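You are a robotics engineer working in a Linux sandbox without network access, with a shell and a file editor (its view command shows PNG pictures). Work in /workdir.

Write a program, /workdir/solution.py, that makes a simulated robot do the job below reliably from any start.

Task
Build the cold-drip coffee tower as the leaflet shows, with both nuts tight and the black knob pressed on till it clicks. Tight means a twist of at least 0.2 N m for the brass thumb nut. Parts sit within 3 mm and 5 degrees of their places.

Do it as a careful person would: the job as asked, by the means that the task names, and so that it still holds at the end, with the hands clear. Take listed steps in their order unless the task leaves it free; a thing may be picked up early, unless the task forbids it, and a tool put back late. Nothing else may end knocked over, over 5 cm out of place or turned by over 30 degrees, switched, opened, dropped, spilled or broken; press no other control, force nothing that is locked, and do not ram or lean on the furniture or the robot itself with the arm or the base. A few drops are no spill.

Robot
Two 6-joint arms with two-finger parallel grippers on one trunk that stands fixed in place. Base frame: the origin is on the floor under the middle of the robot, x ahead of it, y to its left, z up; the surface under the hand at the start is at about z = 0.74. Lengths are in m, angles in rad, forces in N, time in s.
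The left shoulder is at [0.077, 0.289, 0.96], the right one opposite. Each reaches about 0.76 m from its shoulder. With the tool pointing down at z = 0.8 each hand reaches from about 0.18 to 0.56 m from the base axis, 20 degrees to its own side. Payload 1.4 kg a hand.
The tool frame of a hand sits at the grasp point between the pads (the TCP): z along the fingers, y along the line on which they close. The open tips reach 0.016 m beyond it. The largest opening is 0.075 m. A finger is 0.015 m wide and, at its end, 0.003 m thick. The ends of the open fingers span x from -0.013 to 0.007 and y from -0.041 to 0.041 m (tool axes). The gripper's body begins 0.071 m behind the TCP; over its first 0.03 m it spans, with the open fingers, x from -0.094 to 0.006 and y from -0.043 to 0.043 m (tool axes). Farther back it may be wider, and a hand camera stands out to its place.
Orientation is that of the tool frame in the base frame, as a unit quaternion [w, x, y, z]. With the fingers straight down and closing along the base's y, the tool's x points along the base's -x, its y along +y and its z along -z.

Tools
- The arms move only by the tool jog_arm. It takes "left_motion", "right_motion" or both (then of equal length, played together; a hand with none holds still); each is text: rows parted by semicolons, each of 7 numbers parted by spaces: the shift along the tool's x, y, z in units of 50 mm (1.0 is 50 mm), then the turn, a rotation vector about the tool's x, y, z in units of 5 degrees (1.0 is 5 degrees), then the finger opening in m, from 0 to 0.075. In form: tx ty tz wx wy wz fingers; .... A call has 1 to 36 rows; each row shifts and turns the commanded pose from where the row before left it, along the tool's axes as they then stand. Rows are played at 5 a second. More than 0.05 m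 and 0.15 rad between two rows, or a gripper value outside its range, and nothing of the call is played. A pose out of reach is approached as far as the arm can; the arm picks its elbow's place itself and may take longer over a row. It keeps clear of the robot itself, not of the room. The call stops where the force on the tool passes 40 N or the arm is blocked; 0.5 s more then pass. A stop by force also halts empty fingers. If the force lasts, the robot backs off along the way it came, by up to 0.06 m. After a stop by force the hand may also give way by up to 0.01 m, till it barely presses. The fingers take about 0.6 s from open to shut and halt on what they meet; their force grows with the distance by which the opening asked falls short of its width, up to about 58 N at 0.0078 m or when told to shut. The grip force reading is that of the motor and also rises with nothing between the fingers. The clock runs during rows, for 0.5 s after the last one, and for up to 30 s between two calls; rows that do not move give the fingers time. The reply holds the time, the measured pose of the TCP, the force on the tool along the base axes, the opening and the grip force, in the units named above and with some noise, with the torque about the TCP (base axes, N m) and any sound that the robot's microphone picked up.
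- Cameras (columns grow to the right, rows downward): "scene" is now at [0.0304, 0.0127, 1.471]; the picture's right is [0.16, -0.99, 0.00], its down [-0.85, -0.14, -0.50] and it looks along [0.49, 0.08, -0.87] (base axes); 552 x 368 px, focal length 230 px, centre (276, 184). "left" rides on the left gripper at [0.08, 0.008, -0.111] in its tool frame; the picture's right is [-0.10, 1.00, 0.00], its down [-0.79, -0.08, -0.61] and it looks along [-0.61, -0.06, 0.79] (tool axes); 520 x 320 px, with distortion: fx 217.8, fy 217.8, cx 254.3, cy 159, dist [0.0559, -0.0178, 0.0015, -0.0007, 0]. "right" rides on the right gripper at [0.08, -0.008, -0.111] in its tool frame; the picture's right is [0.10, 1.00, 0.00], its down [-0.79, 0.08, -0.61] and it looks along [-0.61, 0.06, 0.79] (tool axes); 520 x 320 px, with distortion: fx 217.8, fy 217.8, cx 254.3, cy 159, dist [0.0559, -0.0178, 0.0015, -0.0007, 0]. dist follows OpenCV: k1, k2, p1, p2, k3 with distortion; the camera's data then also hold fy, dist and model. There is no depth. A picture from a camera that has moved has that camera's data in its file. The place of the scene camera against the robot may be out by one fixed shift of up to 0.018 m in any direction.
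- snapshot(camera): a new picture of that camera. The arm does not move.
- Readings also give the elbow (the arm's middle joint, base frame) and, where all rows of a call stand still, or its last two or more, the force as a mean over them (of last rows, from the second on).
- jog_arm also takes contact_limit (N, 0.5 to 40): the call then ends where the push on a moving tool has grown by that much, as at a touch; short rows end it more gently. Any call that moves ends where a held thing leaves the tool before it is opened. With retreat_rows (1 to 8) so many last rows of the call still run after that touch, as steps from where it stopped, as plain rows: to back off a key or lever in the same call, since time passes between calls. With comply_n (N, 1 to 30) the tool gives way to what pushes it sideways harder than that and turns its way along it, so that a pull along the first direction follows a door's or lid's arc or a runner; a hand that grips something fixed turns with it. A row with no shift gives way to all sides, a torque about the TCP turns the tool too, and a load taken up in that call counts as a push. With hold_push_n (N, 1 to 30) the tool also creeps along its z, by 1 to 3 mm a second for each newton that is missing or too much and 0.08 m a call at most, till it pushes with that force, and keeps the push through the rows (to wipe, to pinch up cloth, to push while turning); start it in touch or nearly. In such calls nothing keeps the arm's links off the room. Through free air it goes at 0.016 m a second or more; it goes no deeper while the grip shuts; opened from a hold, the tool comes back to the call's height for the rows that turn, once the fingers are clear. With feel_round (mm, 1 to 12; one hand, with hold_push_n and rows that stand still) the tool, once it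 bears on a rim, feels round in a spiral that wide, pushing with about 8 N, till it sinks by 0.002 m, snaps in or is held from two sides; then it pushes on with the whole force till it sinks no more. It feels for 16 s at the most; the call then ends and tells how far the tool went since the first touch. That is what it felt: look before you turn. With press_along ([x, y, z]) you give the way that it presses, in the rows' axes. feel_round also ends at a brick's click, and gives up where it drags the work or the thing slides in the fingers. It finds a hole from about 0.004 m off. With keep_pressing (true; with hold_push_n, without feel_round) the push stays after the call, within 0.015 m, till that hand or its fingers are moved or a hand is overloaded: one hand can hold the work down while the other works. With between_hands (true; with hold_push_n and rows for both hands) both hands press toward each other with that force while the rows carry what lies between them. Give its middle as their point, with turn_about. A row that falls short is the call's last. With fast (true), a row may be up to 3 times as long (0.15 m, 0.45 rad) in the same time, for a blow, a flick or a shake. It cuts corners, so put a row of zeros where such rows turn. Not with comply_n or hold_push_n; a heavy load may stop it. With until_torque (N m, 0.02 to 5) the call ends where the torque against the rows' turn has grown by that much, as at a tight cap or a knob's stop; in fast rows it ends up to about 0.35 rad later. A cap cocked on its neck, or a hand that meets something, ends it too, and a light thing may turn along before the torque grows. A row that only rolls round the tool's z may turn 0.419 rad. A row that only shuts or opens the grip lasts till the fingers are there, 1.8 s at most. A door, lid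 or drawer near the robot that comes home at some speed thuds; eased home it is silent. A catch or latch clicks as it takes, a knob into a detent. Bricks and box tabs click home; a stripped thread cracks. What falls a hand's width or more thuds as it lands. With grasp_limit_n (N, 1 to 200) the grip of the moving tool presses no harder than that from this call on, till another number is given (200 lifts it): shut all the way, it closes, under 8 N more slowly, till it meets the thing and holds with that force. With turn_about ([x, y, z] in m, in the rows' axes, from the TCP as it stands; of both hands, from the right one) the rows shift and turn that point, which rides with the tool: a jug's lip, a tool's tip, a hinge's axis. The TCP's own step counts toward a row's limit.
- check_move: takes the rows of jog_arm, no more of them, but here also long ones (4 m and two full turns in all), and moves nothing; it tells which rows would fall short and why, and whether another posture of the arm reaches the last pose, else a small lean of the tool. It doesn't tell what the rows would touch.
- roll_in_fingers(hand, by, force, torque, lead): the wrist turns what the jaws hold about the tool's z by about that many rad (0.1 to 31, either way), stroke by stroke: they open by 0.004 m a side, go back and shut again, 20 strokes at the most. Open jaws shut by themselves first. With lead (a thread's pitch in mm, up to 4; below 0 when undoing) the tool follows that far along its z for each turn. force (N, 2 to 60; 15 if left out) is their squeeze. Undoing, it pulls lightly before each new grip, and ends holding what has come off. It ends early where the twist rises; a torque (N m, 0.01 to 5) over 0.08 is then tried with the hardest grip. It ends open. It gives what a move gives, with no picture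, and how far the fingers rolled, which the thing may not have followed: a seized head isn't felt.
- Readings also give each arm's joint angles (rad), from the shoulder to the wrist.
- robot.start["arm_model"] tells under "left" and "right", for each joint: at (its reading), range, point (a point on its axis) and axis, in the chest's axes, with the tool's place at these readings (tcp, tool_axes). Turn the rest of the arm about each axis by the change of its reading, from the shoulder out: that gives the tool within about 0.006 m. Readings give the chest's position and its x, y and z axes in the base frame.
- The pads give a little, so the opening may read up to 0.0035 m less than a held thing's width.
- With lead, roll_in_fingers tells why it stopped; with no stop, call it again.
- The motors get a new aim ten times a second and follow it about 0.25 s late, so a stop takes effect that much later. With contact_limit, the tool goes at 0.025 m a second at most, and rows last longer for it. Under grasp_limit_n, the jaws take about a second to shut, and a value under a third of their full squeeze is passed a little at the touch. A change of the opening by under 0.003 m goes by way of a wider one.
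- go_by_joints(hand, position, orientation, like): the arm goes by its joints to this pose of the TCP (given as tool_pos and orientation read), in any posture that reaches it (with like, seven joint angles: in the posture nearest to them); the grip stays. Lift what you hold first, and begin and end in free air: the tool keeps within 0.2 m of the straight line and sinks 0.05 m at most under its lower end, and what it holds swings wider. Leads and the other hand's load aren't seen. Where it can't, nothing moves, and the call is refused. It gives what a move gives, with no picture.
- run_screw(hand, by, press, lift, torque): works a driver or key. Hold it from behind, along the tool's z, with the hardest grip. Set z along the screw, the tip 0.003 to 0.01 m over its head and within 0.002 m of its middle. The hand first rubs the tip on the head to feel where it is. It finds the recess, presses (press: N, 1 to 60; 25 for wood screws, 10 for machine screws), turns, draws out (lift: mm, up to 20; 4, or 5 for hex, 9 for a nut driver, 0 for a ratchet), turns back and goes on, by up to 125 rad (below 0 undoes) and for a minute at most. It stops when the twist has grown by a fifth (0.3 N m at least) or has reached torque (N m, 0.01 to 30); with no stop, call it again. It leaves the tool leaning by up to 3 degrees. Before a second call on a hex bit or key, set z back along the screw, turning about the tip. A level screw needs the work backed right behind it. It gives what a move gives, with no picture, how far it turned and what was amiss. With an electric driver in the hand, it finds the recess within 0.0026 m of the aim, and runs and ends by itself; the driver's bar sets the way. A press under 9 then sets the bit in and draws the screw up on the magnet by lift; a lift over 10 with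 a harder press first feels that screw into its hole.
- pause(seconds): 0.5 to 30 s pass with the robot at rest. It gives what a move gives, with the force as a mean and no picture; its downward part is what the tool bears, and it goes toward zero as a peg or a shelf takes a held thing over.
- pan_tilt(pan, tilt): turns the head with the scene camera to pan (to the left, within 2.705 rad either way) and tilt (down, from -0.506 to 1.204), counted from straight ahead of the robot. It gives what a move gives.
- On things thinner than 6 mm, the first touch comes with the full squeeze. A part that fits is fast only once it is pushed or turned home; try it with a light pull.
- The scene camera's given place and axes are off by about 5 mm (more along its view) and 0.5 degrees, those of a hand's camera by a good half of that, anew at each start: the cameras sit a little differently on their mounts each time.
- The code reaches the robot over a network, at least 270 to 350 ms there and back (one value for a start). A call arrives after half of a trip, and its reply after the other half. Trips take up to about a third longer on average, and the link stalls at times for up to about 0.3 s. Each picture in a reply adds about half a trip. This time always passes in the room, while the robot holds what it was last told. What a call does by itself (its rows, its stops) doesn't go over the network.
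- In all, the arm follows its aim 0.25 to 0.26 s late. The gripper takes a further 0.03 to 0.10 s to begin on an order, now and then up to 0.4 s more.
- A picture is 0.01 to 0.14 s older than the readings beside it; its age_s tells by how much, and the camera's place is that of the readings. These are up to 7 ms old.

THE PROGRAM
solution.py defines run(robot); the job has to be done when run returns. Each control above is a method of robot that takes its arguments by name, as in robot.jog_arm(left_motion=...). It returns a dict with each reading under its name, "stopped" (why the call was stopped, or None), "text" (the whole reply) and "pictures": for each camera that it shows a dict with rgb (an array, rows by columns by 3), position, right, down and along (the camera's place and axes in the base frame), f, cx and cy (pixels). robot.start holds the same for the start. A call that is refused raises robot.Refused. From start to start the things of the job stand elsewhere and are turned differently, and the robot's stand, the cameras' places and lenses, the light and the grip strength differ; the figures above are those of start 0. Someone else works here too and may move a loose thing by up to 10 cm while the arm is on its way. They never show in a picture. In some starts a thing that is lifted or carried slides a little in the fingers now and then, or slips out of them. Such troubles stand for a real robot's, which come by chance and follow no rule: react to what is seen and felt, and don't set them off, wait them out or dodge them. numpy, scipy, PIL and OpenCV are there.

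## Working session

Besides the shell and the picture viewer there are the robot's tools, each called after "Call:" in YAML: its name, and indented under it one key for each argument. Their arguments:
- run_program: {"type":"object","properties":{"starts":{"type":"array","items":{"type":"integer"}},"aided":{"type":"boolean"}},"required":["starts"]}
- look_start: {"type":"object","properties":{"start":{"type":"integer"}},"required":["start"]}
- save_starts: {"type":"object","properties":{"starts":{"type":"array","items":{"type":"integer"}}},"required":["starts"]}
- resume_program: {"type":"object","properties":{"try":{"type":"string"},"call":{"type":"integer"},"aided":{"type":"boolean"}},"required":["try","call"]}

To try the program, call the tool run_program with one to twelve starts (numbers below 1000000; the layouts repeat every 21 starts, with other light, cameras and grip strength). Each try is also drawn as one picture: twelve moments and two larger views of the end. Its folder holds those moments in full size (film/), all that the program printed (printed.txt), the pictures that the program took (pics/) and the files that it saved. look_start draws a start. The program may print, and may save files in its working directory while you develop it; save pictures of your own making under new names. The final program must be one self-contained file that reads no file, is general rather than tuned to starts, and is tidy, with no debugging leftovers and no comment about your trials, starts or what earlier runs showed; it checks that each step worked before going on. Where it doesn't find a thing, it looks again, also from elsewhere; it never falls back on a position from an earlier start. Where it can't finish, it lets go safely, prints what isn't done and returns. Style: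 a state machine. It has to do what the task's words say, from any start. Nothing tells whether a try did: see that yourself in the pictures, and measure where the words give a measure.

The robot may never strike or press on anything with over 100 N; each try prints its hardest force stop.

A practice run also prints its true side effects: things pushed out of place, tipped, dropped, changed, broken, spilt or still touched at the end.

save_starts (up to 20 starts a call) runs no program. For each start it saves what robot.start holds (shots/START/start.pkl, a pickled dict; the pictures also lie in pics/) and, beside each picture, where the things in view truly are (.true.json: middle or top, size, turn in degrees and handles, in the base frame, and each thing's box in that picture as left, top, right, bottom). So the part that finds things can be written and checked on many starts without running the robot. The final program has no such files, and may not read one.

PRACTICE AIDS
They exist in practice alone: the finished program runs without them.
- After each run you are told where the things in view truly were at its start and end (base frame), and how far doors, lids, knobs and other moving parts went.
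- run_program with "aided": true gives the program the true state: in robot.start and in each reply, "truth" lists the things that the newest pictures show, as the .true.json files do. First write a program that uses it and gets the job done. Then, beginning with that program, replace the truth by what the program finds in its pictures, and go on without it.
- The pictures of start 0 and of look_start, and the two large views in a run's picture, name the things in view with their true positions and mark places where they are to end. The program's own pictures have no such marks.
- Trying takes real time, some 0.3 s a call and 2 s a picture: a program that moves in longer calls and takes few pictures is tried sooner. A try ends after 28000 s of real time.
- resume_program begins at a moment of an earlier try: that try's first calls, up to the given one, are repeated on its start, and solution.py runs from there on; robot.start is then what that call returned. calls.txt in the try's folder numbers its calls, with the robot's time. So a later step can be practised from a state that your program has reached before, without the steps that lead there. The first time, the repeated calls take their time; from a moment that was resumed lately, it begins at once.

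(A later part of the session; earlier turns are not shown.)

```bash
cd /workdir; cat src/g_room.py; cat dev/harness.py; cat dev/lg.py
```

```text
# ---------------------------------------------------------------- clearance and routes

WIDE = 0.03
JOINT_MARGIN = 0.05
CORNER = 0.06


class Cloud:
    """Balls (x, y, z, radius) that stand for a shape, gathered in clusters."""

    def __init__(self, balls):
        clusters = [balls]
        while len(clusters[0]) > 40:
            clusters = [half for cluster in clusters for half in
                        np.array_split(cluster[cluster[:, np.ptp(cluster[:, :3], axis=0).argmax()].argsort()], 2)]
        self.balls = np.array([np.resize(cluster, clusters[0].shape) for cluster in clusters])
        self.centres = (self.balls[..., :3].min(1) + self.balls[..., :3].max(1)) / 2
        self.radii = (norm(self.balls[..., :3] - self.centres[:, None]) + self.balls[..., 3]).max(1)


def balls_of(pieces, pose, step):
    out = []
    for piece in pieces:
        if piece.solid:
            if not hasattr(piece, "balls"):
                X, radius = (piece.beads(), piece.radius) if isinstance(piece, Limb) else (piece.skin(step), 0)
                piece.balls = np.c_[X, np.full(len(X), radius)]
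            out.append(np.c_[pose.outward(piece.balls[:, :3]), piece.balls[:, 3]])
    return np.vstack(out)


class Hand:
    """A hand's shape at some opening, perhaps with a part held at some pose."""

    def __init__(self, world, hand, opening, held=None, pose=None):
        arm = world.arms[hand]
        balls = np.vstack([balls_of(finger.pieces, Pose((0, side * opening / 2, 0)), 0.008)
                           for side, finger in zip((1, -1), arm.fingers)] + [balls_of(arm.palm.pieces, Pose(), 0.008)])
        self.tips, self.back = Cloud(balls[balls[:, 2] > -0.012]), Cloud(balls[balls[:, 2] <= -0.012])
        self.load = Cloud(balls_of(held.pieces, pose or held.pose, 0.008)) if held else None


class Room:
    """All that one arm has to keep clear of."""

    def __init__(self, world, hand, without=(), alone=False, extra=()):
        self.world, self.hand, self.joint_margin = world, hand, JOINT_MARGIN
        bodies = [body for body in world.present() if body.parent != hand and body not in without]
        self.obstacles = [(piece, pose, 0.0) for _, piece, pose in world.pieces(bodies)]
        if not alone:
            self.obstacles += [(piece, pose, 0.008) for _, piece, pose in [*world.robot_pieces(OTHER[hand]), *extra]]

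    @staticmethod
    def lessen(gap, tools, cloud, centres, distance):
        i, c = np.nonzero(distance(centres) - cloud.radii < gap[:, None])
        if len(i):
            np.minimum.at(gap, i, (distance(tools[i].outward(cloud.balls[c, :, :3])) - cloud.balls[c, :, 3]).min(1))

    def cloud_gap(self, tools, cloud, obstacles, floor=True, wall_pad=0.003):
        gap, centres = np.full(len(tools.p), WIDE), tools.outward(cloud.centres)
        reach = cloud.radii.max() + WIDE
        low, high = centres.min((0, 1)) - reach, centres.max((0, 1)) + reach
        for piece, pose, pad in obstacles:
            centre = pose.p + pose.R @ piece.centre
            if norm(centre - np.clip(centre, low, high)) < piece.bound:
                self.lessen(gap, tools, cloud, centres, lambda X: piece.distance(pose.inward(X)) - pad)
        if floor:
            self.lessen(gap, tools, cloud, centres, lambda X: X[..., 2] - TABLE_Z)
        if self.world.table:
            self.lessen(gap, tools, cloud, centres, lambda X: self.world.table.wall_gap(X) - wall_pad)
        return gap

    def limb_gap(self, q):
        limbs = arm_limbs(self.hand, q + self.world.joint_error(self.hand, q))
        counts = [int(norm(b - a)[0] / 0.035) + 2 for a, b, _ in limbs]
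        beads = self.world.foot(self.hand).outward(
            np.hstack([np.linspace(a, b, count, axis=1) for (a, b, _), count in zip(limbs, counts)]))
        radii = np.repeat([radius for _, _, radius in limbs], counts)
        gap = self.world.table.wall_gap(beads) if self.world.table else np.ones(beads.shape[:2])
        for piece, pose, pad in self.obstacles:
            if (pose.p + pose.R @ piece.centre)[2] + piece.bound > TABLE_Z + 0.12:
                gap = np.minimum(gap, piece.distance(pose.inward(beads)) - pad)
        return (gap - radii).min(1)

    def keep_out_gap(self, q, hand):
        """The robot halts near its own body; this counts by half, since the aims run ahead of the readings."""
        tools, gap = forward(self.hand, q), np.full(len(q), 2 * WIDE)
        for piece in TRUNK:
            self.lessen(gap, tools, hand.back, tools.outward(hand.back.centres), lambda X: piece.distance(X) - 0.012)
        return gap / 2

    def gap(self, tools, hand, landing=False):
        """The least clearance at each of the tool's poses; below zero where the arm cannot take it.

        When landing, the fingertips and the load may touch what lies under them.
        """
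        out = np.full(len(tools.p), -1.0)
        q = self.world.readings_for(self.hand, tools)
        able = joint_room(q) > self.joint_margin
        if not able.any():
            return out
        tools, q = tools[able], q[able]
        beside = self.obstacles
        if landing:
            lowest = tools.outward(hand.tips.balls[..., :3].reshape(-1, 3))[..., 2].min()
            beside = [(piece, pose, pad) for piece, pose, pad in beside if pad or top_of(piece, pose) > lowest + 3 * MM]
        trunk = [(piece, Pose(), 0.008) for piece in TRUNK]
        gaps = [self.limb_gap(q), self.cloud_gap(tools, hand.back, self.obstacles + trunk),
                self.cloud_gap(tools, hand.tips, beside + trunk, not landing),
                self.keep_out_gap(q, hand)]
        if hand.load and not landing:
            gaps.append(self.cloud_gap(tools, hand.load, self.obstacles + trunk, wall_pad=-0.008))
        out[able] = np.min(gaps, 0)
        return out

    def waypoints(self, start, goal, count):
        """Poses anywhere between and around two ends."""
        rng = self.world.rng
        poses = blend(start, goal, np.clip(rng.uniform(-0.2, 1.2, count), 0, 1))
        p = poses.p + rng.normal(size=(count, 3)) * [0.09, 0.09, 0.07]
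        p[:, 2] = np.maximum(p[:, 2], TABLE_Z + 0.1 + 0.3 * rng.uniform(size=count) ** 2)
        yaw = np.arctan2(*(p - shoulder(self.hand))[:, 1::-1].T) + rng.normal(size=count) * 0.6
        own = np.arctan2(-poses.R[:, 0, 1], poses.R[:, 1, 1])
        swing = np.where(np.arange(count) % 2, wrap(yaw - own), rng.normal(size=count) * 0.2)
        return Pose(p, turn(2, swing) @ poses.R)

    def route(self, start, goal, hand):
        """Poses from start to goal with straight ways between them that are as clear as can be, or None."""
        ends = stack([start, goal])
        self.joint_margin = np.clip(joint_room(self.world.readings_for(self.hand, ends)).min() - 0.02, -0.05, JOINT_MARGIN)
        end_gap = np.maximum(self.gap(ends, hand), -0.02)
        if end_gap[1] < -3 * MM:
            return None

        def risk(poses, along=np.zeros(3)):
            """The toll for each metre. A graze counts for less when going straight up or down."""
            gap, slot = self.gap(poses, hand), np.clip(end_gap.min() - 2 * MM, -2.5 * MM, MM)
            need = np.minimum(*[own - 2 * MM + 0.2 * way(poses, end) for own, end in zip(end_gap, ends)])
            cost = np.maximum((0.024 / (np.maximum(gap, 0) + 0.002)) ** 2 - 1, 0) + 1e5 * np.maximum(-gap, 0)
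            return np.where(gap >= np.minimum(need, slot), 1 + cost * (1.05 - along[..., 2] ** 2), np.inf)

        def toll(a, b):
            poses = blend(a, b, np.linspace(0, 1, int(way(a, b) / 0.008) + 2))
            return CORNER + way(a, b) * risk(poses, (b.p - a.p) / (way(a, b) + 1e-9)).mean()

        direct = toll(start, goal)
        if direct < 2 * CORNER + 1.5 * way(start, goal):
            return [start, goal]
        (first, first_toll), (last, last_toll) = exits(start, risk), exits(goal, risk)
        for count in (700, 2000):
            between = self.waypoints(start, goal, count)
            nodes = join([ends, first, last, between[risk(between) < 1.5][:count // 2]])
            length, own = way(nodes[:, None], nodes[None, :]), risk(nodes)
            guess = CORNER + 1.2 * length * (1 + 0.25 * (own + own[:, None] - 2))
            known = np.full(guess.shape, np.nan)
            known[:2] = np.inf
            known[0, 1:2 + len(first_toll)] = [direct, *first_toll]
            known[1, 2 + len(first_toll):2 + len(first_toll) + len(last_toll)] = last_toll
            known[:, :2] = known[:2].T.copy()
            known[0, 1] = direct
            path = cheapest_path(length, guess, known, lambda i, j: toll(nodes[i], nodes[j]))
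            if path:
                return shortened([nodes[i] for i in path], toll)
        return None


def exits(end, risk):
    """Poses that are reached from this one by going straight up or back, and the toll of going there."""
    back = np.cross(end.R[:, 1], -UP)
    ways = np.array([UP] + [turn(2, swing) @ (np.cos(rise) * back + np.sin(rise) * UP)
                            for rise in (0, 0.5, 0.9, 1.25) for swing in (-0.5, 0, 0.5)])
    steps = np.arange(1, 26)
    poses = end.shifted((ways[:, None] * 0.008 * steps[:, None]).reshape(-1, 3))
    toll = CORNER + 0.008 * np.cumsum(risk(poses, np.repeat(ways, len(steps), 0)).reshape(len(ways), -1), 1)
    keep = (np.isfinite(toll) & np.isin(steps, (3, 7, 12, 18, 25))).ravel()
    return poses[keep], toll.ravel()[keep]


def cheapest_path(length, guess, known, toll):
    """Nodes from the first to the second, working out the toll only of edges that look promising."""
    for left in range(120, -1, -1):
        cost = np.where(np.isnan(known), guess if left else np.inf, known)
        total, before = dijkstra(cost, indices=0, return_predecessors=True)
        if np.isinf(total[1]):
            return None
        path = [1]
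        while path[0]:
            path.insert(0, before[path[0]])
        untried = [edge for edge in zip(path, path[1:]) if np.isnan(known[edge])]
        if not untried:
            return path
        for i, j in untried:
            known[i, j] = known[j, i] = toll(i, j)
            if known[i, j] > guess[i, j]:
                alike = np.exp(-(length[i, :, None] + length[j]) / 0.1)
                guess += 0.15 * length ** 2 * np.isinf(known[i, j]) + min(known[i, j] - guess[i, j], 0.3) * (alike + alike.T)


def shortened(path, toll):
    """The cheapest way through some of the path's poses."""
    best = [(0, path[:1])]
    for pose in path[1:]:
        best.append(min(((cost + toll(ahead[-1], pose), ahead + [pose]) for cost, ahead in best), key=lambda x: x[0]))
    return best[-1][1]


def top_of(piece, pose):
    if isinstance(piece, Block):
        return pose.outward(piece.v)[:, 2].max()
    return pose.p[2] + piece.high * pose.R[2, 2] + piece.radius * np.sin(pose.tilt)


import pickle, time, traceback, os, sys
np.set_printoptions(precision=1, suppress=True, linewidth=200)
class Tap:
    def __init__(s, robot):
        s.r, s.start, s.Refused, s.calls, s.time, s.rec = robot, robot.start, robot.Refused, 0, 0, [('start', {}, robot.start)]
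    def __getattr__(s, name):
        f = getattr(s.r, name)
        def g(**kw):
            r = f(**kw); s.calls += 1; s.time = r.get('time', s.time)
            s.rec.append((name, kw, {k: v for k, v in r.items() if k != 'pictures'}))
            if 'text' in r and name != 'snapshot':
                odd = [l for l in r['text'].split('\n') if not l.startswith(('left_', 'right_', 'time', 'chest', 'head', 'left joints', 'right joints'))]
                if odd: note('   REPLY', odd)
            return r
        return g
TAP = None
def note(*words):
    f = lambda w: '%.2f' % w if isinstance(w, (float, np.floating)) else str(w)
    with open('drive.txt' if words[0] == 'DRIVE' else 'log.txt', 'a') as out: out.write('%d %.0f ' % (TAP.calls, TAP.time) + ' '.join(map(f, words)) + '\n')
_see = World.see
def see(w, v, only=None):
    res = _see(w, v, only)
    if only: return res
    dots = {}
    for b, s in res.items(): dots[(b.kind, b.slot)] = (v.project(w.pose(b).outward(s.X)).astype(np.float32), s.fit)
    os.makedirs('see', exist_ok=True)
    pickle.dump((v.camera, cv2.imencode('.png', v.rgb)[1], dots), open('see/%04d_%s.pkl' % (v.number, v.camera), 'wb'))
    return res
World.see = see
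_view = World.view
def view(w, camera, picture):
    v = _view(w, camera, picture); v.number = TAP.calls; v.picture = picture; return v
World.view = view
def dump(b, state):
    e = b.eyes; keep = b.robot, e.views, e.seen; b.robot = e.robot = None; e.views, e.seen = [], {}
    for a in b.arms.values(): a.robot = None; a.reply = {k: v for k, v in a.reply.items() if k not in ('pictures', 'truth')}
    os.makedirs('state', exist_ok=True)
    import io
    class P(pickle.Pickler):
        def persistent_id(s, o):
            if isinstance(o, type) and o.__name__ in globals() and globals()[o.__name__] is o and o.__module__ == __name__: return ('c', o.__name__)
            if isinstance(o, list) and o and hasattr(o[0], 'solid'):
                for k, v in SHAPES.items():
                    if v is o: return ('s', k)
            if isinstance(o, Grip): return ('g', next(k for k, v in GRIPS.items() if v is o)) if o in GRIPS.values() else None
    P(open('state/%04d_%s.pkl' % (TAP.calls, state), 'wb')).dump(b)
    b.robot, e.views, e.seen = keep; e.robot = b.robot
    for a in b.arms.values(): a.robot = b.robot
def load(path, robot):
    class U(pickle.Unpickler):
        def persistent_load(s, i): return {'c': globals(), 's': SHAPES, 'g': GRIPS}[i[0]][i[1]]
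    b = U(open(path, 'rb')).load(); b.robot = b.eyes.robot = robot
    for a in b.arms.values(): a.robot = robot
    for a in b.world.arms.values():
        f = Joints('left' if a is b.world.arms['left'] else 'right')
        for x, y in zip(a.fingers + [a.palm], f.fingers + [f.palm]): x.pieces = y.pieces
    for job, new in zip(b.jobs, leaflet_jobs()): job.__dict__.update({**new.__dict__, **{k: v for k, v in job.__dict__.items() if k not in ('place', 'entry', 'grip', 'host')}})
    return b
def begin(robot):
    global TAP
    TAP = Tap(robot)
    if RESUME:
        import glob
        path = sorted(glob.glob('/workdir/runs/%s/state/%04d_%s.pkl' % RESUME))[0]; TAP.calls = RESUME[1]
        b = load(path, TAP); return b, getattr(b, path[:-4].split('/')[-1][5:])
    b = Builder(TAP); return b, b.survey
def run(robot):
    b, state = begin(robot); t = time.time()
    try:
        state = PREPARE(b) or state
        while state:
            dump(b, state.__name__)
            if UNTIL(b, state.__name__): break
            state = b.step(state) if hasattr(b, 'step') else state()
    except Exception:
        dump(b, 'failed'); note(traceback.format_exc()); print(traceback.format_exc().split('\n')[-2][:200])
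    finally:
        note('END real %.0f cpu %.0f' % (time.time() - t, time.process_time())); pickle.dump(TAP.rec[1:], open('rec.pkl', 'wb'))
RESUME = None
UNTIL = lambda b, state: False
PREPARE = lambda b: None
"""lg.py RUN [lo hi]: compact log"""
import sys,glob,re
d=sorted(glob.glob('/workdir/runs/%s*'%sys.argv[1]))
lo,hi=(int(x) for x in (sys.argv[2:4] if len(sys.argv)>3 else (0,99999)))
for r in d:
    print('==',r.split('/')[-1]);L=[l.rstrip() for l in open(r+'/log.txt') if l[0].isdigit() or 'Trouble' in l or 'Error' in l];out=[]
    L=[l for l in L if not l[0].isdigit() or lo<=int(l.split()[0])<=hi]
    for i,l in enumerate(L):
        w=l.split();k=w[2] if len(w)>2 else ''
        if k in('align','grasp') and i+1<len(L) and L[i+1].split()[2:3]==[k]: n=globals().get('n',0)+1;continue
        l=re.sub(r'\[\s*','[',re.sub(r'\s*\]',']',re.sub(r'\s+',' ',l)))
        if k=='align': l=l[:l.rindex('[')]
        if k in('align','grasp'): l+=' x%d'%(globals().get('n',0)+1);n=0
        out.append(l[:150] if k=='PLAN' or not l[0].isdigit() else ' '+l.split(' ',2)[2][:150])
    print(''.join(('\n' if o[0]!=' ' else ';')+o for o in out))
```

```bash
cd /workdir; cat src/a_math.py src/d_view.py; cat src/b_shapes.py
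```

```text
"""Builds the cold-drip coffee tower.

One Kalman filter holds the arms' calibration and the pose of every part; it is fed by fitting the parts'
outlines to the pictures. A planner picks hand and grasp for each part, and a state machine takes the parts
through grasp, carry, seat and check in the leaflet's order. Lengths are in m, except in the shape tables (mm).
"""
import os

os.environ.setdefault("OPENBLAS_NUM_THREADS", "1")

import cv2
import numpy as np
from scipy.sparse.csgraph import dijkstra
from scipy.spatial import ConvexHull
from scipy.spatial.transform import Rotation

cv2.setNumThreads(1)

MM = 1e-3
DEG = np.pi / 180
TABLE_Z = 0.74
UP = np.array([0.0, 0.0, 1.0])
SIDE = {"left": 1, "right": -1}
OTHER = {"left": "right", "right": "left"}


class Trouble(Exception):
    """A step did not work as meant."""


# ---------------------------------------------------------------- frames

def norm(v):
    return np.linalg.norm(v, axis=-1)


def unit(v):
    return v / np.maximum(norm(v), 1e-12)[..., None]


def rot(vector):
    return Rotation.from_rotvec(vector).as_matrix()


def rotvec(R):
    return Rotation.from_matrix(R).as_rotvec()


def turn(axis, angle):
    """Rotation matrices about a coordinate axis (0, 1, 2) for one angle or many."""
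    c, s = np.cos(angle), np.sin(angle)
    i, j = (axis + 1) % 3, (axis + 2) % 3
    R = np.zeros(np.shape(angle) + (3, 3))
    R[..., axis, axis] = 1
    R[..., i, i] = R[..., j, j] = c
    R[..., j, i], R[..., i, j] = s, -s
    return R


def wrap(angle, period=2 * np.pi):
    return (angle + period / 2) % period - period / 2


class Pose:
    """A rigid frame, or a stack of them."""

    def __init__(self, p=(0, 0, 0), R=np.eye(3)):
        self.p, self.R = np.array(p, float), np.array(R, float)
        if self.p.shape[:-1] != self.R.shape[:-2]:
            self.p, self.R = self.p + 0 * self.R[..., 0], self.R + 0 * self.p[..., None]

    def __matmul__(self, other):
        return Pose(self.p + (self.R @ other.p[..., None])[..., 0], self.R @ other.R)

    def __getitem__(self, i):
        return Pose(self.p[i], self.R[i])

    def inverse(self):
        Rt = np.swapaxes(self.R, -1, -2)
        return Pose(-(Rt @ self.p[..., None])[..., 0], Rt)

    def outward(self, X):
        return X @ np.swapaxes(self.R, -1, -2) + self.p[..., None, :]

    def inward(self, X):
        return (X - self.p) @ self.R

    def shifted(self, by):
        return Pose(self.p + by, self.R)

    @property
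    def yaw(self):
        return np.arctan2(self.R[..., 1, 0], self.R[..., 0, 0])

    @property
    def tilt(self):
        return np.arccos(np.clip(self.R[..., 2, 2], -1, 1))


def stack(poses):
    return Pose([pose.p for pose in poses], [pose.R for pose in poses])


def blend(a, b, shares):
    """Poses on the straight way from a to b."""
    shares = np.asarray(shares)[:, None]
    return Pose(a.p + shares * (b.p - a.p), rot(shares * rotvec(b.R @ a.R.T)) @ a.R)


def join(stacks):
    return Pose(np.concatenate([poses.p for poses in stacks]), np.concatenate([poses.R for poses in stacks]))


def way(a, b):
    """Distance between poses, with a turn counted as the way of a point 0.2 m out."""
    cosine = ((a.R * b.R).sum((-1, -2)) - 1) / 2
    return np.hypot(norm(a.p - b.p), 0.2 * np.arccos(np.clip(cosine, -1, 1)))


def standing(x, y, yaw=0.0):
    return Pose((x, y, TABLE_Z), turn(2, yaw))


def aim(yaw, pitch):
    """Tool axes with a level closing line and the fingers leaning by pitch from straight down toward yaw."""
    return turn(2, yaw) @ turn(1, -np.asarray(pitch)) @ np.diag([-1.0, 1.0, -1.0])


# ---------------------------------------------------------------- kinematics

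Q_LOW = np.array([-2.583, -1.536, 0.035, -1.536, 0.035, -2.059])
Q_HIGH = np.array([3.019, 2.059, 3.054, 1.536, 3.107, 2.059])
FLANGE = np.array([[0.0, 0, 1], [0, 1, 0], [-1, 0, 0]])
UPPER_ARM, FOREARM, FOREARM_BEND, WRIST = 0.264, np.hypot(0.245, 0.06), np.arctan2(0.06, 0.245), 0.074
TCP_AHEAD, TCP_ASIDE = 0.1663, 0.044


def shoulder(hand):
    return np.array([0.06, 0.3 * SIDE[hand], 0.96])


def chain(hand, q):
    """The tool's pose, and a point on each joint's axis with its direction."""
    q, s = np.asarray(q), SIDE[hand]
    R1 = turn(2, -s * q[..., 0])
    R2 = R1 @ turn(1, q[..., 1])
    R3 = R2 @ turn(1, q[..., 2] - np.pi / 2)
    R4 = R3 @ turn(1, q[..., 3])
    R5 = R4 @ turn(2, s * (q[..., 4] - np.pi / 2))
    R6 = R5 @ turn(0, -s * q[..., 5])
    steps = [0 * R1[..., 0] + shoulder(hand), 0.02 * R1[..., 0], UPPER_ARM * R2[..., 2],
             R3 @ [0.245, 0, 0.06], WRIST * R4[..., 0], 0 * R1[..., 0]]
    points = np.cumsum(np.stack(steps, -2), -2)
    axes = np.stack([-s * R1[..., 2], R1[..., 1], R1[..., 1], R1[..., 1], s * R4[..., 2], -s * R5[..., 0]], -2)
    return Pose(points[..., 5, :] + R6 @ [TCP_AHEAD, 0, -TCP_ASIDE], R6 @ FLANGE), points, axes


def forward(hand, q):
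    return chain(hand, q)[0]


def inverse(hand, tool):
    """Joint angles with the elbow up; NaN where the pose is out of reach."""
    s = SIDE[hand]
    w = tool.p - TCP_AHEAD * tool.R[..., 2] - TCP_ASIDE * tool.R[..., 0] - shoulder(hand)
    yaw = np.arctan2(w[..., 1], w[..., 0])
    M = turn(2, -yaw) @ tool.R @ FLANGE.T
    swing, dip = np.arcsin(np.clip(M[..., 1, 0], -1, 1)), np.arctan2(-M[..., 2, 0], M[..., 0, 0])
    roll = np.arctan2(-M[..., 1, 2], M[..., 1, 1])
    r, z = np.hypot(w[..., 0], w[..., 1]) - 0.02 - WRIST * np.cos(dip), w[..., 2] + WRIST * np.sin(dip)
    span = np.hypot(r, z)
    cosine = (UPPER_ARM ** 2 + span ** 2 - FOREARM ** 2) / (2 * UPPER_ARM * span)
    lean = np.arctan2(r, z) - np.arccos(np.where(abs(cosine) <= 1, cosine, np.nan))
    fore = np.arctan2(UPPER_ARM * np.cos(lean) - z, r - UPPER_ARM * np.sin(lean)) + FOREARM_BEND
    return np.stack([-s * yaw, lean, fore - lean + np.pi / 2, dip - fore, np.pi / 2 + s * swing, -s * roll], -1)


def joint_room(q):
    """How far the joints are from their stops, and the elbow from stretched; negative when out of reach."""
    room = np.minimum(q - Q_LOW, Q_HIGH - q).min(-1)
    room = np.minimum(room, q[..., 2] - FOREARM_BEND - 0.25)
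    return np.where(np.isnan(room), -1.0, room)


def jacobian(hand, q, point):
    """Shift of a point that rides with the tool, and the tool's turn, for each joint."""
    _, points, axes = chain(hand, q)
    return np.vstack([np.cross(axes, point - points).T, axes.T])


def gravity_torque(hand, q):
    tool, points, axes = chain(hand, q)
    centres = np.concatenate([(points[..., 1:4, :] + points[..., 2:5, :]) / 2, points[..., 4:5, :],
                              tool.outward(np.array([[-0.04, 0, -0.1]]))], -2)
    weights = 9.81 * np.array([1.3, 1.0, 0.45, 0.4, 0.7]) * (np.arange(1, 6) >= np.arange(6)[:, None])
    moments = np.cross(weights @ centres - weights.sum(1)[:, None] * points, -UP)
    return (moments * axes).sum(-1)


# ---------------------------------------------------------------- pictures

EDGE_BINS = 8


def hidden(X, eye, occluders):
    """Which points lie behind the occluders, a list of (owner, piece, pose)."""
    out = np.zeros(len(X), bool)
    sight, far = unit(X - eye), norm(X - eye)
    for _, piece, pose in occluders:
        centre = pose.p + pose.R @ piece.centre - eye
        ahead = sight @ centre
        near = ~out & (centre @ centre - ahead ** 2 < piece.bound ** 2) & (abs(ahead - far / 2) < far / 2 + piece.bound)
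        if near.any():
            out[near] = piece.hides(pose.inward(X[near]), pose.inward(eye))
    return out


class View:
    """One picture with its lens, its gradients, and the camera's pose as best known."""

    def __init__(self, camera, picture):
        self.camera, self.rgb = camera, picture["rgb"]
        self.focal, self.centre = picture["f"], np.array([picture["cx"], picture["cy"]]) - 0.5
        self.dist = np.array(picture.get("dist", np.zeros(5)))
        axes = np.array([picture["right"], picture["down"], picture["along"]]).T
        self.given = self.pose = Pose(picture["position"], Rotation.from_matrix(axes).as_matrix())
        self.height, self.width = self.rgb.shape[:2]
        image = self.rgb.astype(np.float32) @ np.float32([[0.4, 0.6, 0.3], [0.6, -0.6, 0.3], [0.2, 0, -0.6]])
        image = cv2.GaussianBlur(image, (0, 0), 0.6)
        self.gx, self.gy = cv2.Scharr(image, -1, 1, 0, scale=1 / 32), cv2.Scharr(image, -1, 0, 1, scale=1 / 32)
        self.faint = 1.2 + 2 * np.percentile(norm(self.gx[::3, ::3]), 35)
        self.maps = {}
        self.occluders, self.posture = [], None

    def project(self, X):
        Y = self.pose.inward(X)
        depth = np.maximum(Y[..., 2], 1e-3)
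        x, y = Y[..., 0] / depth, Y[..., 1] / depth
        r2 = np.minimum(x * x + y * y, 3)
        k1, k2, p1, p2, _ = self.dist
        s = 1 + k1 * r2 + k2 * r2 * r2
        return np.stack([x * s + 2 * p1 * x * y + p2 * (r2 + 2 * x * x),
                         y * s + 2 * p2 * x * y + p1 * (r2 + 2 * y * y)], -1) * self.focal + self.centre

    def pixel_jacobian(self, X):
        Y = self.pose.inward(X)
        J = np.zeros((len(X), 2, 3))
        J[:, 0, 0] = J[:, 1, 1] = self.focal / Y[:, 2]
        J[:, :, 2] = -self.focal * Y[:, :2] / Y[:, 2:] ** 2
        return J @ self.pose.R.T

    def shows(self, X, rim=3):
        uv = self.project(X)
        return ((uv > rim) & (uv < [self.width - 1 - rim, self.height - 1 - rim])).all(-1) & (
            self.pose.inward(X)[..., 2] > 0.025)

    def normals(self, X, tangent):
        along = unit(self.project(X + tangent * 1e-4) - self.project(X))
        return np.stack([-along[..., 1], along[..., 0]], -1)

    def pixels(self, uv):
        """Row and column of the nearest pixel inside the picture."""
        return (np.clip(uv[..., 1] + 0.5, 0, self.height - 1).astype(np.intp),
                np.clip(uv[..., 0] + 0.5, 0, self.width - 1).astype(np.intp))

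    def nearest_edge(self, uv, normal, reach):
        """Offset along each normal to the likeliest edge within about reach pixels, and how clear that edge is."""
        steps = np.arange(-int(5 * reach) - 3, int(5 * reach) + 4) * 0.5
        line = uv[:, None] + steps[:, None] * normal[:, None]
        aside = np.c_[-normal[:, 1], normal[:, 0]][:, None]
        spots = np.vstack([line - aside, line, line + aside]).astype(np.float32)
        gx, gy = (cv2.remap(g, spots, None, cv2.INTER_CUBIC, borderMode=cv2.BORDER_REPLICATE)
                  .reshape(3, len(uv), -1, 3).mean(0) for g in (self.gx, self.gy))
        nx, ny = normal[:, 0, None, None], normal[:, 1, None, None]
        across, along = norm(gx * nx + gy * ny), norm(gy * nx - gx * ny)
        middle = across[:, 2:-2]
        peak = (middle >= across[:, 1:-3]) & (middle > across[:, 3:-1]) & (along[:, 2:-2] < 0.5 * middle + 0.5)
        clear = middle ** 2 / (middle ** 2 + self.faint ** 2)
        score = peak * clear * middle ** 0.3 * np.exp(-0.5 * (steps[2:-2] / reach) ** 2)
        i, j = np.arange(len(uv)), score.argmax(1)
        a, b, c = across[i, j + 1], across[i, j + 2], across[i, j + 3]
        found = score[i, j] > 0
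        offset = steps[j + 2] + 0.25 * (a - c) / np.minimum(a - 2 * b + c, -1e-6)
        return np.where(found, offset, 0), np.where(found, clear[i, j], 0)

    def edge_map(self, blur):
        """For each edge direction, about 1 on an edge and below 0 amid clutter."""
        if not self.maps:
            xx, yy, xy = (np.einsum("ijk,ijk->ij", a, b) for a, b in ((self.gx, self.gx), (self.gy, self.gy),
                                                                      (self.gx, self.gy)))
            power = np.sqrt((xx - yy) ** 2 + 4 * xy ** 2)
            angle, size = np.arctan2(2 * xy, xx - yy) / 2, np.sqrt(power)
            dx, dy = (np.int16(16 * size * f(angle)) for f in (np.cos, np.sin))
            rows, columns = np.nonzero(cv2.Canny(dx, dy, 8 * self.faint, 8 * self.faint, L2gradient=True))
            clear = power[rows, columns] / (power[rows, columns] + 2 * self.faint ** 2)
            off = wrap(angle[rows, columns] - np.arange(EDGE_BINS)[:, None] * np.pi / EDGE_BINS, np.pi)
            self.maps[0] = np.zeros((EDGE_BINS, self.height, self.width), np.float32)
            self.maps[0][:, rows, columns] = clear * np.exp(-0.5 * (off / 0.3) ** 2)
        if blur not in self.maps:
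            near = [np.minimum(cv2.GaussianBlur(layer, (0, 0), blur) * 2.5 * blur, 1) for layer in self.maps[0]]
            self.maps[blur] = np.array([layer - cv2.blur(layer, (int(6 * blur) + 9,) * 2) for layer in near])
        return self.maps[blur]

    def edge_support(self, uv, normal, blur):
        bins = np.round(np.arctan2(normal[..., 1], normal[..., 0]) / np.pi * EDGE_BINS).astype(int) % EDGE_BINS
        return self.edge_map(blur)[(bins, *self.pixels(uv))]

    def hidden(self, X, skip=()):
        return hidden(X, self.pose.p, [entry for entry in self.occluders if entry[0] not in skip])

    def outline(self, pieces, pose, spacing=3.0):
        """The pieces' outline in their own frame, with points about spacing pixels apart."""
        eye = pose.inward(self.pose.p)
        step = spacing * max(norm(eye), 0.08) / self.focal
        return tuple(np.concatenate(column) for column in zip(*(piece.edges(eye, step) for piece in pieces)))


# ---------------------------------------------------------------- shapes
# A piece tells its outline from a viewpoint (edges), what it covers (hides) and how far points are from it.

NO_EDGES = (np.zeros((0, 3)),) * 3


def line_samples(a, b, step):
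    count = int(np.clip(norm(b - a) / step, 1, 40))
    return a + (np.arange(count)[:, None] + 0.5) / count * (b - a)


class Turned:
    """A solid of revolution from rows (r, z, mark), anticlockwise in the r-z plane.

    Mark 1 is a crease that shows, 0 shows in outline only, -1 is not used for fitting.
    """

    def __init__(self, rows, at=(0, 0), solid=True):
        rows = np.array(rows, float)
        self.at, self.v, self.mark, self.solid = np.array([*at, 0.0]) * MM, rows[:, :2] * MM, rows[:, 2], solid
        run = np.diff(self.v, axis=0)
        self.normal = unit(np.c_[run[:, 1], -run[:, 0]])
        self.low, self.high, self.radius = self.v[:, 1].min(), self.v[:, 1].max(), self.v[:, 0].max()
        self.centre = self.at + UP * (self.low + self.high) / 2
        self.bound = np.hypot(self.radius, (self.high - self.low) / 2)
        self.field = None

    def edges(self, eye, step):
        """Points on the outline with their tangents and outward normals."""
        e = eye - self.at
        rings = np.nonzero((self.mark >= 0) & (self.v[:, 0] > 0))[0]
        counts = np.clip(2 * np.pi * self.v[rings, 0] / step, 8, 72).astype(int)
        j = np.repeat(rings, counts)
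        angle = np.concatenate([np.arange(n) * 2 * np.pi / n for n in counts]) + j
        u = np.c_[np.cos(angle), np.sin(angle), 0 * angle]
        r, z = self.v[j].T
        sight = np.c_[u @ e - r, e[2] - z]
        before, after = self.normal[np.maximum(j - 1, 0)], self.normal[np.minimum(j, len(self.normal) - 1)]
        first, second = (sight * before).sum(1) > 0, (sight * after).sum(1) > 0
        keep = np.where(self.mark[j] > 0, first | second, first ^ second)
        mean = unit(before + after)
        out = [((u * r[:, None] + UP * z[:, None])[keep], np.cross(UP, u)[keep],
                (u * mean[:, :1] + UP * mean[:, 1:])[keep])]
        for k in np.nonzero((self.normal[:, 0] > 0.2) & (self.mark[:-1] >= 0) & (self.mark[1:] >= 0))[0]:
            (r0, z0), (r1, z1), (nr, nz) = self.v[k], self.v[k + 1], self.normal[k]
            cosine = (r0 - nz * (e[2] - z0) / nr) / max(np.hypot(e[0], e[1]), 1e-6)
            for sign in (1, -1) if abs(cosine) < 1 else ():
                angle = np.arctan2(e[1], e[0]) + sign * np.arccos(cosine)
                u = np.array([np.cos(angle), np.sin(angle), 0])
                a, b = u * r0 + UP * z0, u * r1 + UP * z1
                X = line_samples(a, b, step)
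                out.append((X, 0 * X + unit(b - a), 0 * X + u * nr + UP * nz))
        X, tangent, normal = (np.concatenate(column) for column in zip(*out))
        return X + self.at, tangent, normal

    def hides(self, X, eye):
        P, D = (X - self.at)[:, None, :], (eye - X)[:, None, :]
        r0, z0 = self.v[:-1].T
        dr, dz = np.diff(self.v, axis=0).T
        rise = np.where(abs(D[..., 2]) < 1e-7, 1e-7, D[..., 2])
        t0, t1 = (z0 - P[..., 2]) / rise, np.where(abs(dz) < 1e-6, 1e-6, dz) / rise
        ax, ay, bx, by = P[..., 0] + t0 * D[..., 0], P[..., 1] + t0 * D[..., 1], t1 * D[..., 0], t1 * D[..., 1]
        a, b, c = bx * bx + by * by - dr * dr, ax * bx + ay * by - r0 * dr, ax * ax + ay * ay - r0 * r0
        square = b * b - a * c
        root, a = np.sqrt(np.maximum(square, 0)), np.where(abs(a) < 1e-18, 1e-18, a)
        hit = np.zeros(square.shape, bool)
        for s in ((root - b) / a, (-root - b) / a):
            t = t0 + s * t1
            hit |= (square > 0) & (s >= 0) & (s <= 1) & (t > 0) & (t < 1)
        return hit.any(1)

    def distance(self, X):
        cell, rim = 0.5 * MM, 0.004
        if self.field is None:
            outline = np.vstack([self.v, self.v[:1]]) if self.v[0, 0] > 0 else np.vstack([self.v, self.v[::-1] * [-1, 1]])
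            outline = outline.astype(np.float32) / cell
            self.field = cell * np.array([[-cv2.pointPolygonTest(outline, (r, z), True)
                                           for z in np.arange(self.low - rim, self.high + rim + cell, cell) / cell]
                                          for r in np.arange(0, self.radius + rim + cell, cell) / cell])
        r, z = np.hypot(X[..., 0] - self.at[0], X[..., 1] - self.at[1]), X[..., 2]
        rc, zc = np.minimum(r, self.radius + rim), np.clip(z, self.low - rim, self.high + rim)
        near = self.field[(rc / cell + 0.5).astype(int), ((zc - self.low + rim) / cell + 0.5).astype(int)]
        return np.maximum(near, np.where((r > rc) | (z != zc), np.hypot(
            np.maximum(r - self.radius, 0), np.maximum(np.maximum(z - self.high, self.low - z), 0)), -1))

    def skin(self, step):
        out = []
        for a, b in zip(self.v[:-1], self.v[1:]):
            for r, z in [a, *line_samples(a, b, step)]:
                angle = np.linspace(0, 2 * np.pi, int(2 * np.pi * r / step) + 3, endpoint=False)
                out.append(np.c_[r * np.cos(angle), r * np.sin(angle), 0 * angle + z])
        return np.vstack(out) + self.at


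class Block:
    """The convex hull of some corners; lines lists the pairs of corners whose edge is fitted."""

    solid = True

    def __init__(self, corners, lines=(), holes=()):
        self.v, self.lines, self.holes = np.array(corners, float) * MM, lines, np.array(holes, float) * MM
        self.hull = ConvexHull(self.v)
        self.planes = self.hull.equations[np.unique(self.hull.equations.round(6), axis=0, return_index=True)[1]]
        self.centre, self.half = (self.v.min(0) + self.v.max(0)) / 2, np.ptp(self.v, axis=0) / 2
        self.bound = norm(self.v - self.centre).max()
        self.touching = abs(self.v @ self.planes[:, :3].T + self.planes[:, 3]) < 1e-6

    def edges(self, eye, step):
        out = [NO_EDGES]
        facing = self.planes @ [*eye, 1] > 0
        for i, j in self.lines:
            faces = self.touching[i] & self.touching[j]
            if (facing & faces).any():
                X = line_samples(self.v[i], self.v[j], step)
                out.append((X, 0 * X + unit(self.v[j] - self.v[i]), 0 * X + unit(self.planes[faces, :3].sum(0))))
        return tuple(np.concatenate(column) for column in zip(*out))

    def hides(self, X, eye):
        a, b = X @ self.planes[:, :3].T + self.planes[:, 3], self.planes @ [*eye, 1]
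        t = a / np.where(abs(a - b) < 1e-12, 1e-12, a - b)
        enter, leave = np.where((a > 0) & (b <= 0), t, 0).max(1), np.where((a <= 0) & (b > 0), t, 1).min(1)
        return ~((a > 0) & (b > 0)).any(1) & (enter < leave)

    def distance(self, X):
        gap = (X @ self.planes[:, :3].T + self.planes[:, 3]).max(-1)
        gap = np.where(gap > 0, np.maximum(gap, norm(np.maximum(abs(X - self.centre) - self.half, 0))), gap)
        for x, r in self.holes:
            gap = np.maximum(gap, r - np.hypot(X[..., 0] - x, X[..., 1]))
        return gap

    def skin(self, step):
        """Points on the surface, closest together along the edges."""
        out = [self.v]
        for i, j in zip(*np.nonzero(np.triu(self.touching.astype(int) @ self.touching.T >= 2, 1))):
            out.append(line_samples(self.v[i], self.v[j], step / 2))
        for a, b, c in self.v[self.hull.simplices]:
            n = int(max(norm(b - a), norm(c - a), norm(c - b)) / step) + 1
            s, t = np.nonzero(np.add.outer(np.arange(n), np.arange(n)) < n)
            out.append(a + np.outer(s + 0.3, b - a) / n + np.outer(t + 0.3, c - a) / n)
        X = np.vstack(out)
        edge_count = len(X) - sum(len(face) for face in out[-len(self.hull.simplices):])
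        thinned = np.unique(np.round(X[edge_count:] / step), axis=0, return_index=True)[1]
        return np.vstack([X[:edge_count], X[edge_count:][thinned]])


class Wires:
    """Straight edges that are fitted and cover nothing."""

    solid = False

    def __init__(self, ends):
        self.v = np.array(ends, float).reshape(-1, 2, 3) * MM

    def edges(self, eye, step):
        runs = [(line_samples(a, b, step), unit(b - a)) for a, b in self.v]
        X = np.vstack([run for run, _ in runs])
        return X, np.vstack([0 * run + along for run, along in runs]), 0 * X


class Limb:
    """A capsule between two points, in m."""

    solid = True

    def __init__(self, a, b, radius):
        self.a, self.run, self.radius = a, b - a, radius
        self.centre, self.bound = (a + b) / 2, norm(b - a) / 2 + radius

    def edges(self, eye, step):
        return NO_EDGES

    def hides(self, X, eye):
        ray = (eye - X)[:, None, :]
        beads = line_samples(self.a, self.a + self.run, self.radius / 2)[None] - X[:, None, :]
        t = np.clip((beads * ray).sum(2) / (ray * ray).sum(2), 0, 1)
        return (norm(beads - t[..., None] * ray) < self.radius).any(1)

    def distance(self, X):
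        t = np.clip((X - self.a) @ self.run / (self.run @ self.run), 0, 1)
        return norm(X - self.a - t[..., None] * self.run) - self.radius

    def beads(self):
        return np.vstack([self.a, line_samples(self.a, self.a + self.run, self.radius / 2), self.a + self.run])


def slab(length, width, low, high, at=(0, 0), fitted="top foot corners", holes=()):
    corners = [(at[0] + x * length / 2, at[1] + y * width / 2, z)
               for z in (low, high) for x, y in ((-1, -1), (1, -1), (1, 1), (-1, 1))]
    lines = {"foot": [(i, (i + 1) % 4) for i in range(4)], "top": [(i + 4, (i + 1) % 4 + 4) for i in range(4)],
             "corners": [(i, i + 4) for i in range(4)]}
    return Block(corners, [line for name in fitted.split() for line in lines[name]], holes)


def bore(radius, low, high, at=(0, 0)):
    return Turned([(radius + 1, high, -1), (radius, high, 1), (radius, low, -1)], at, solid=False)
```

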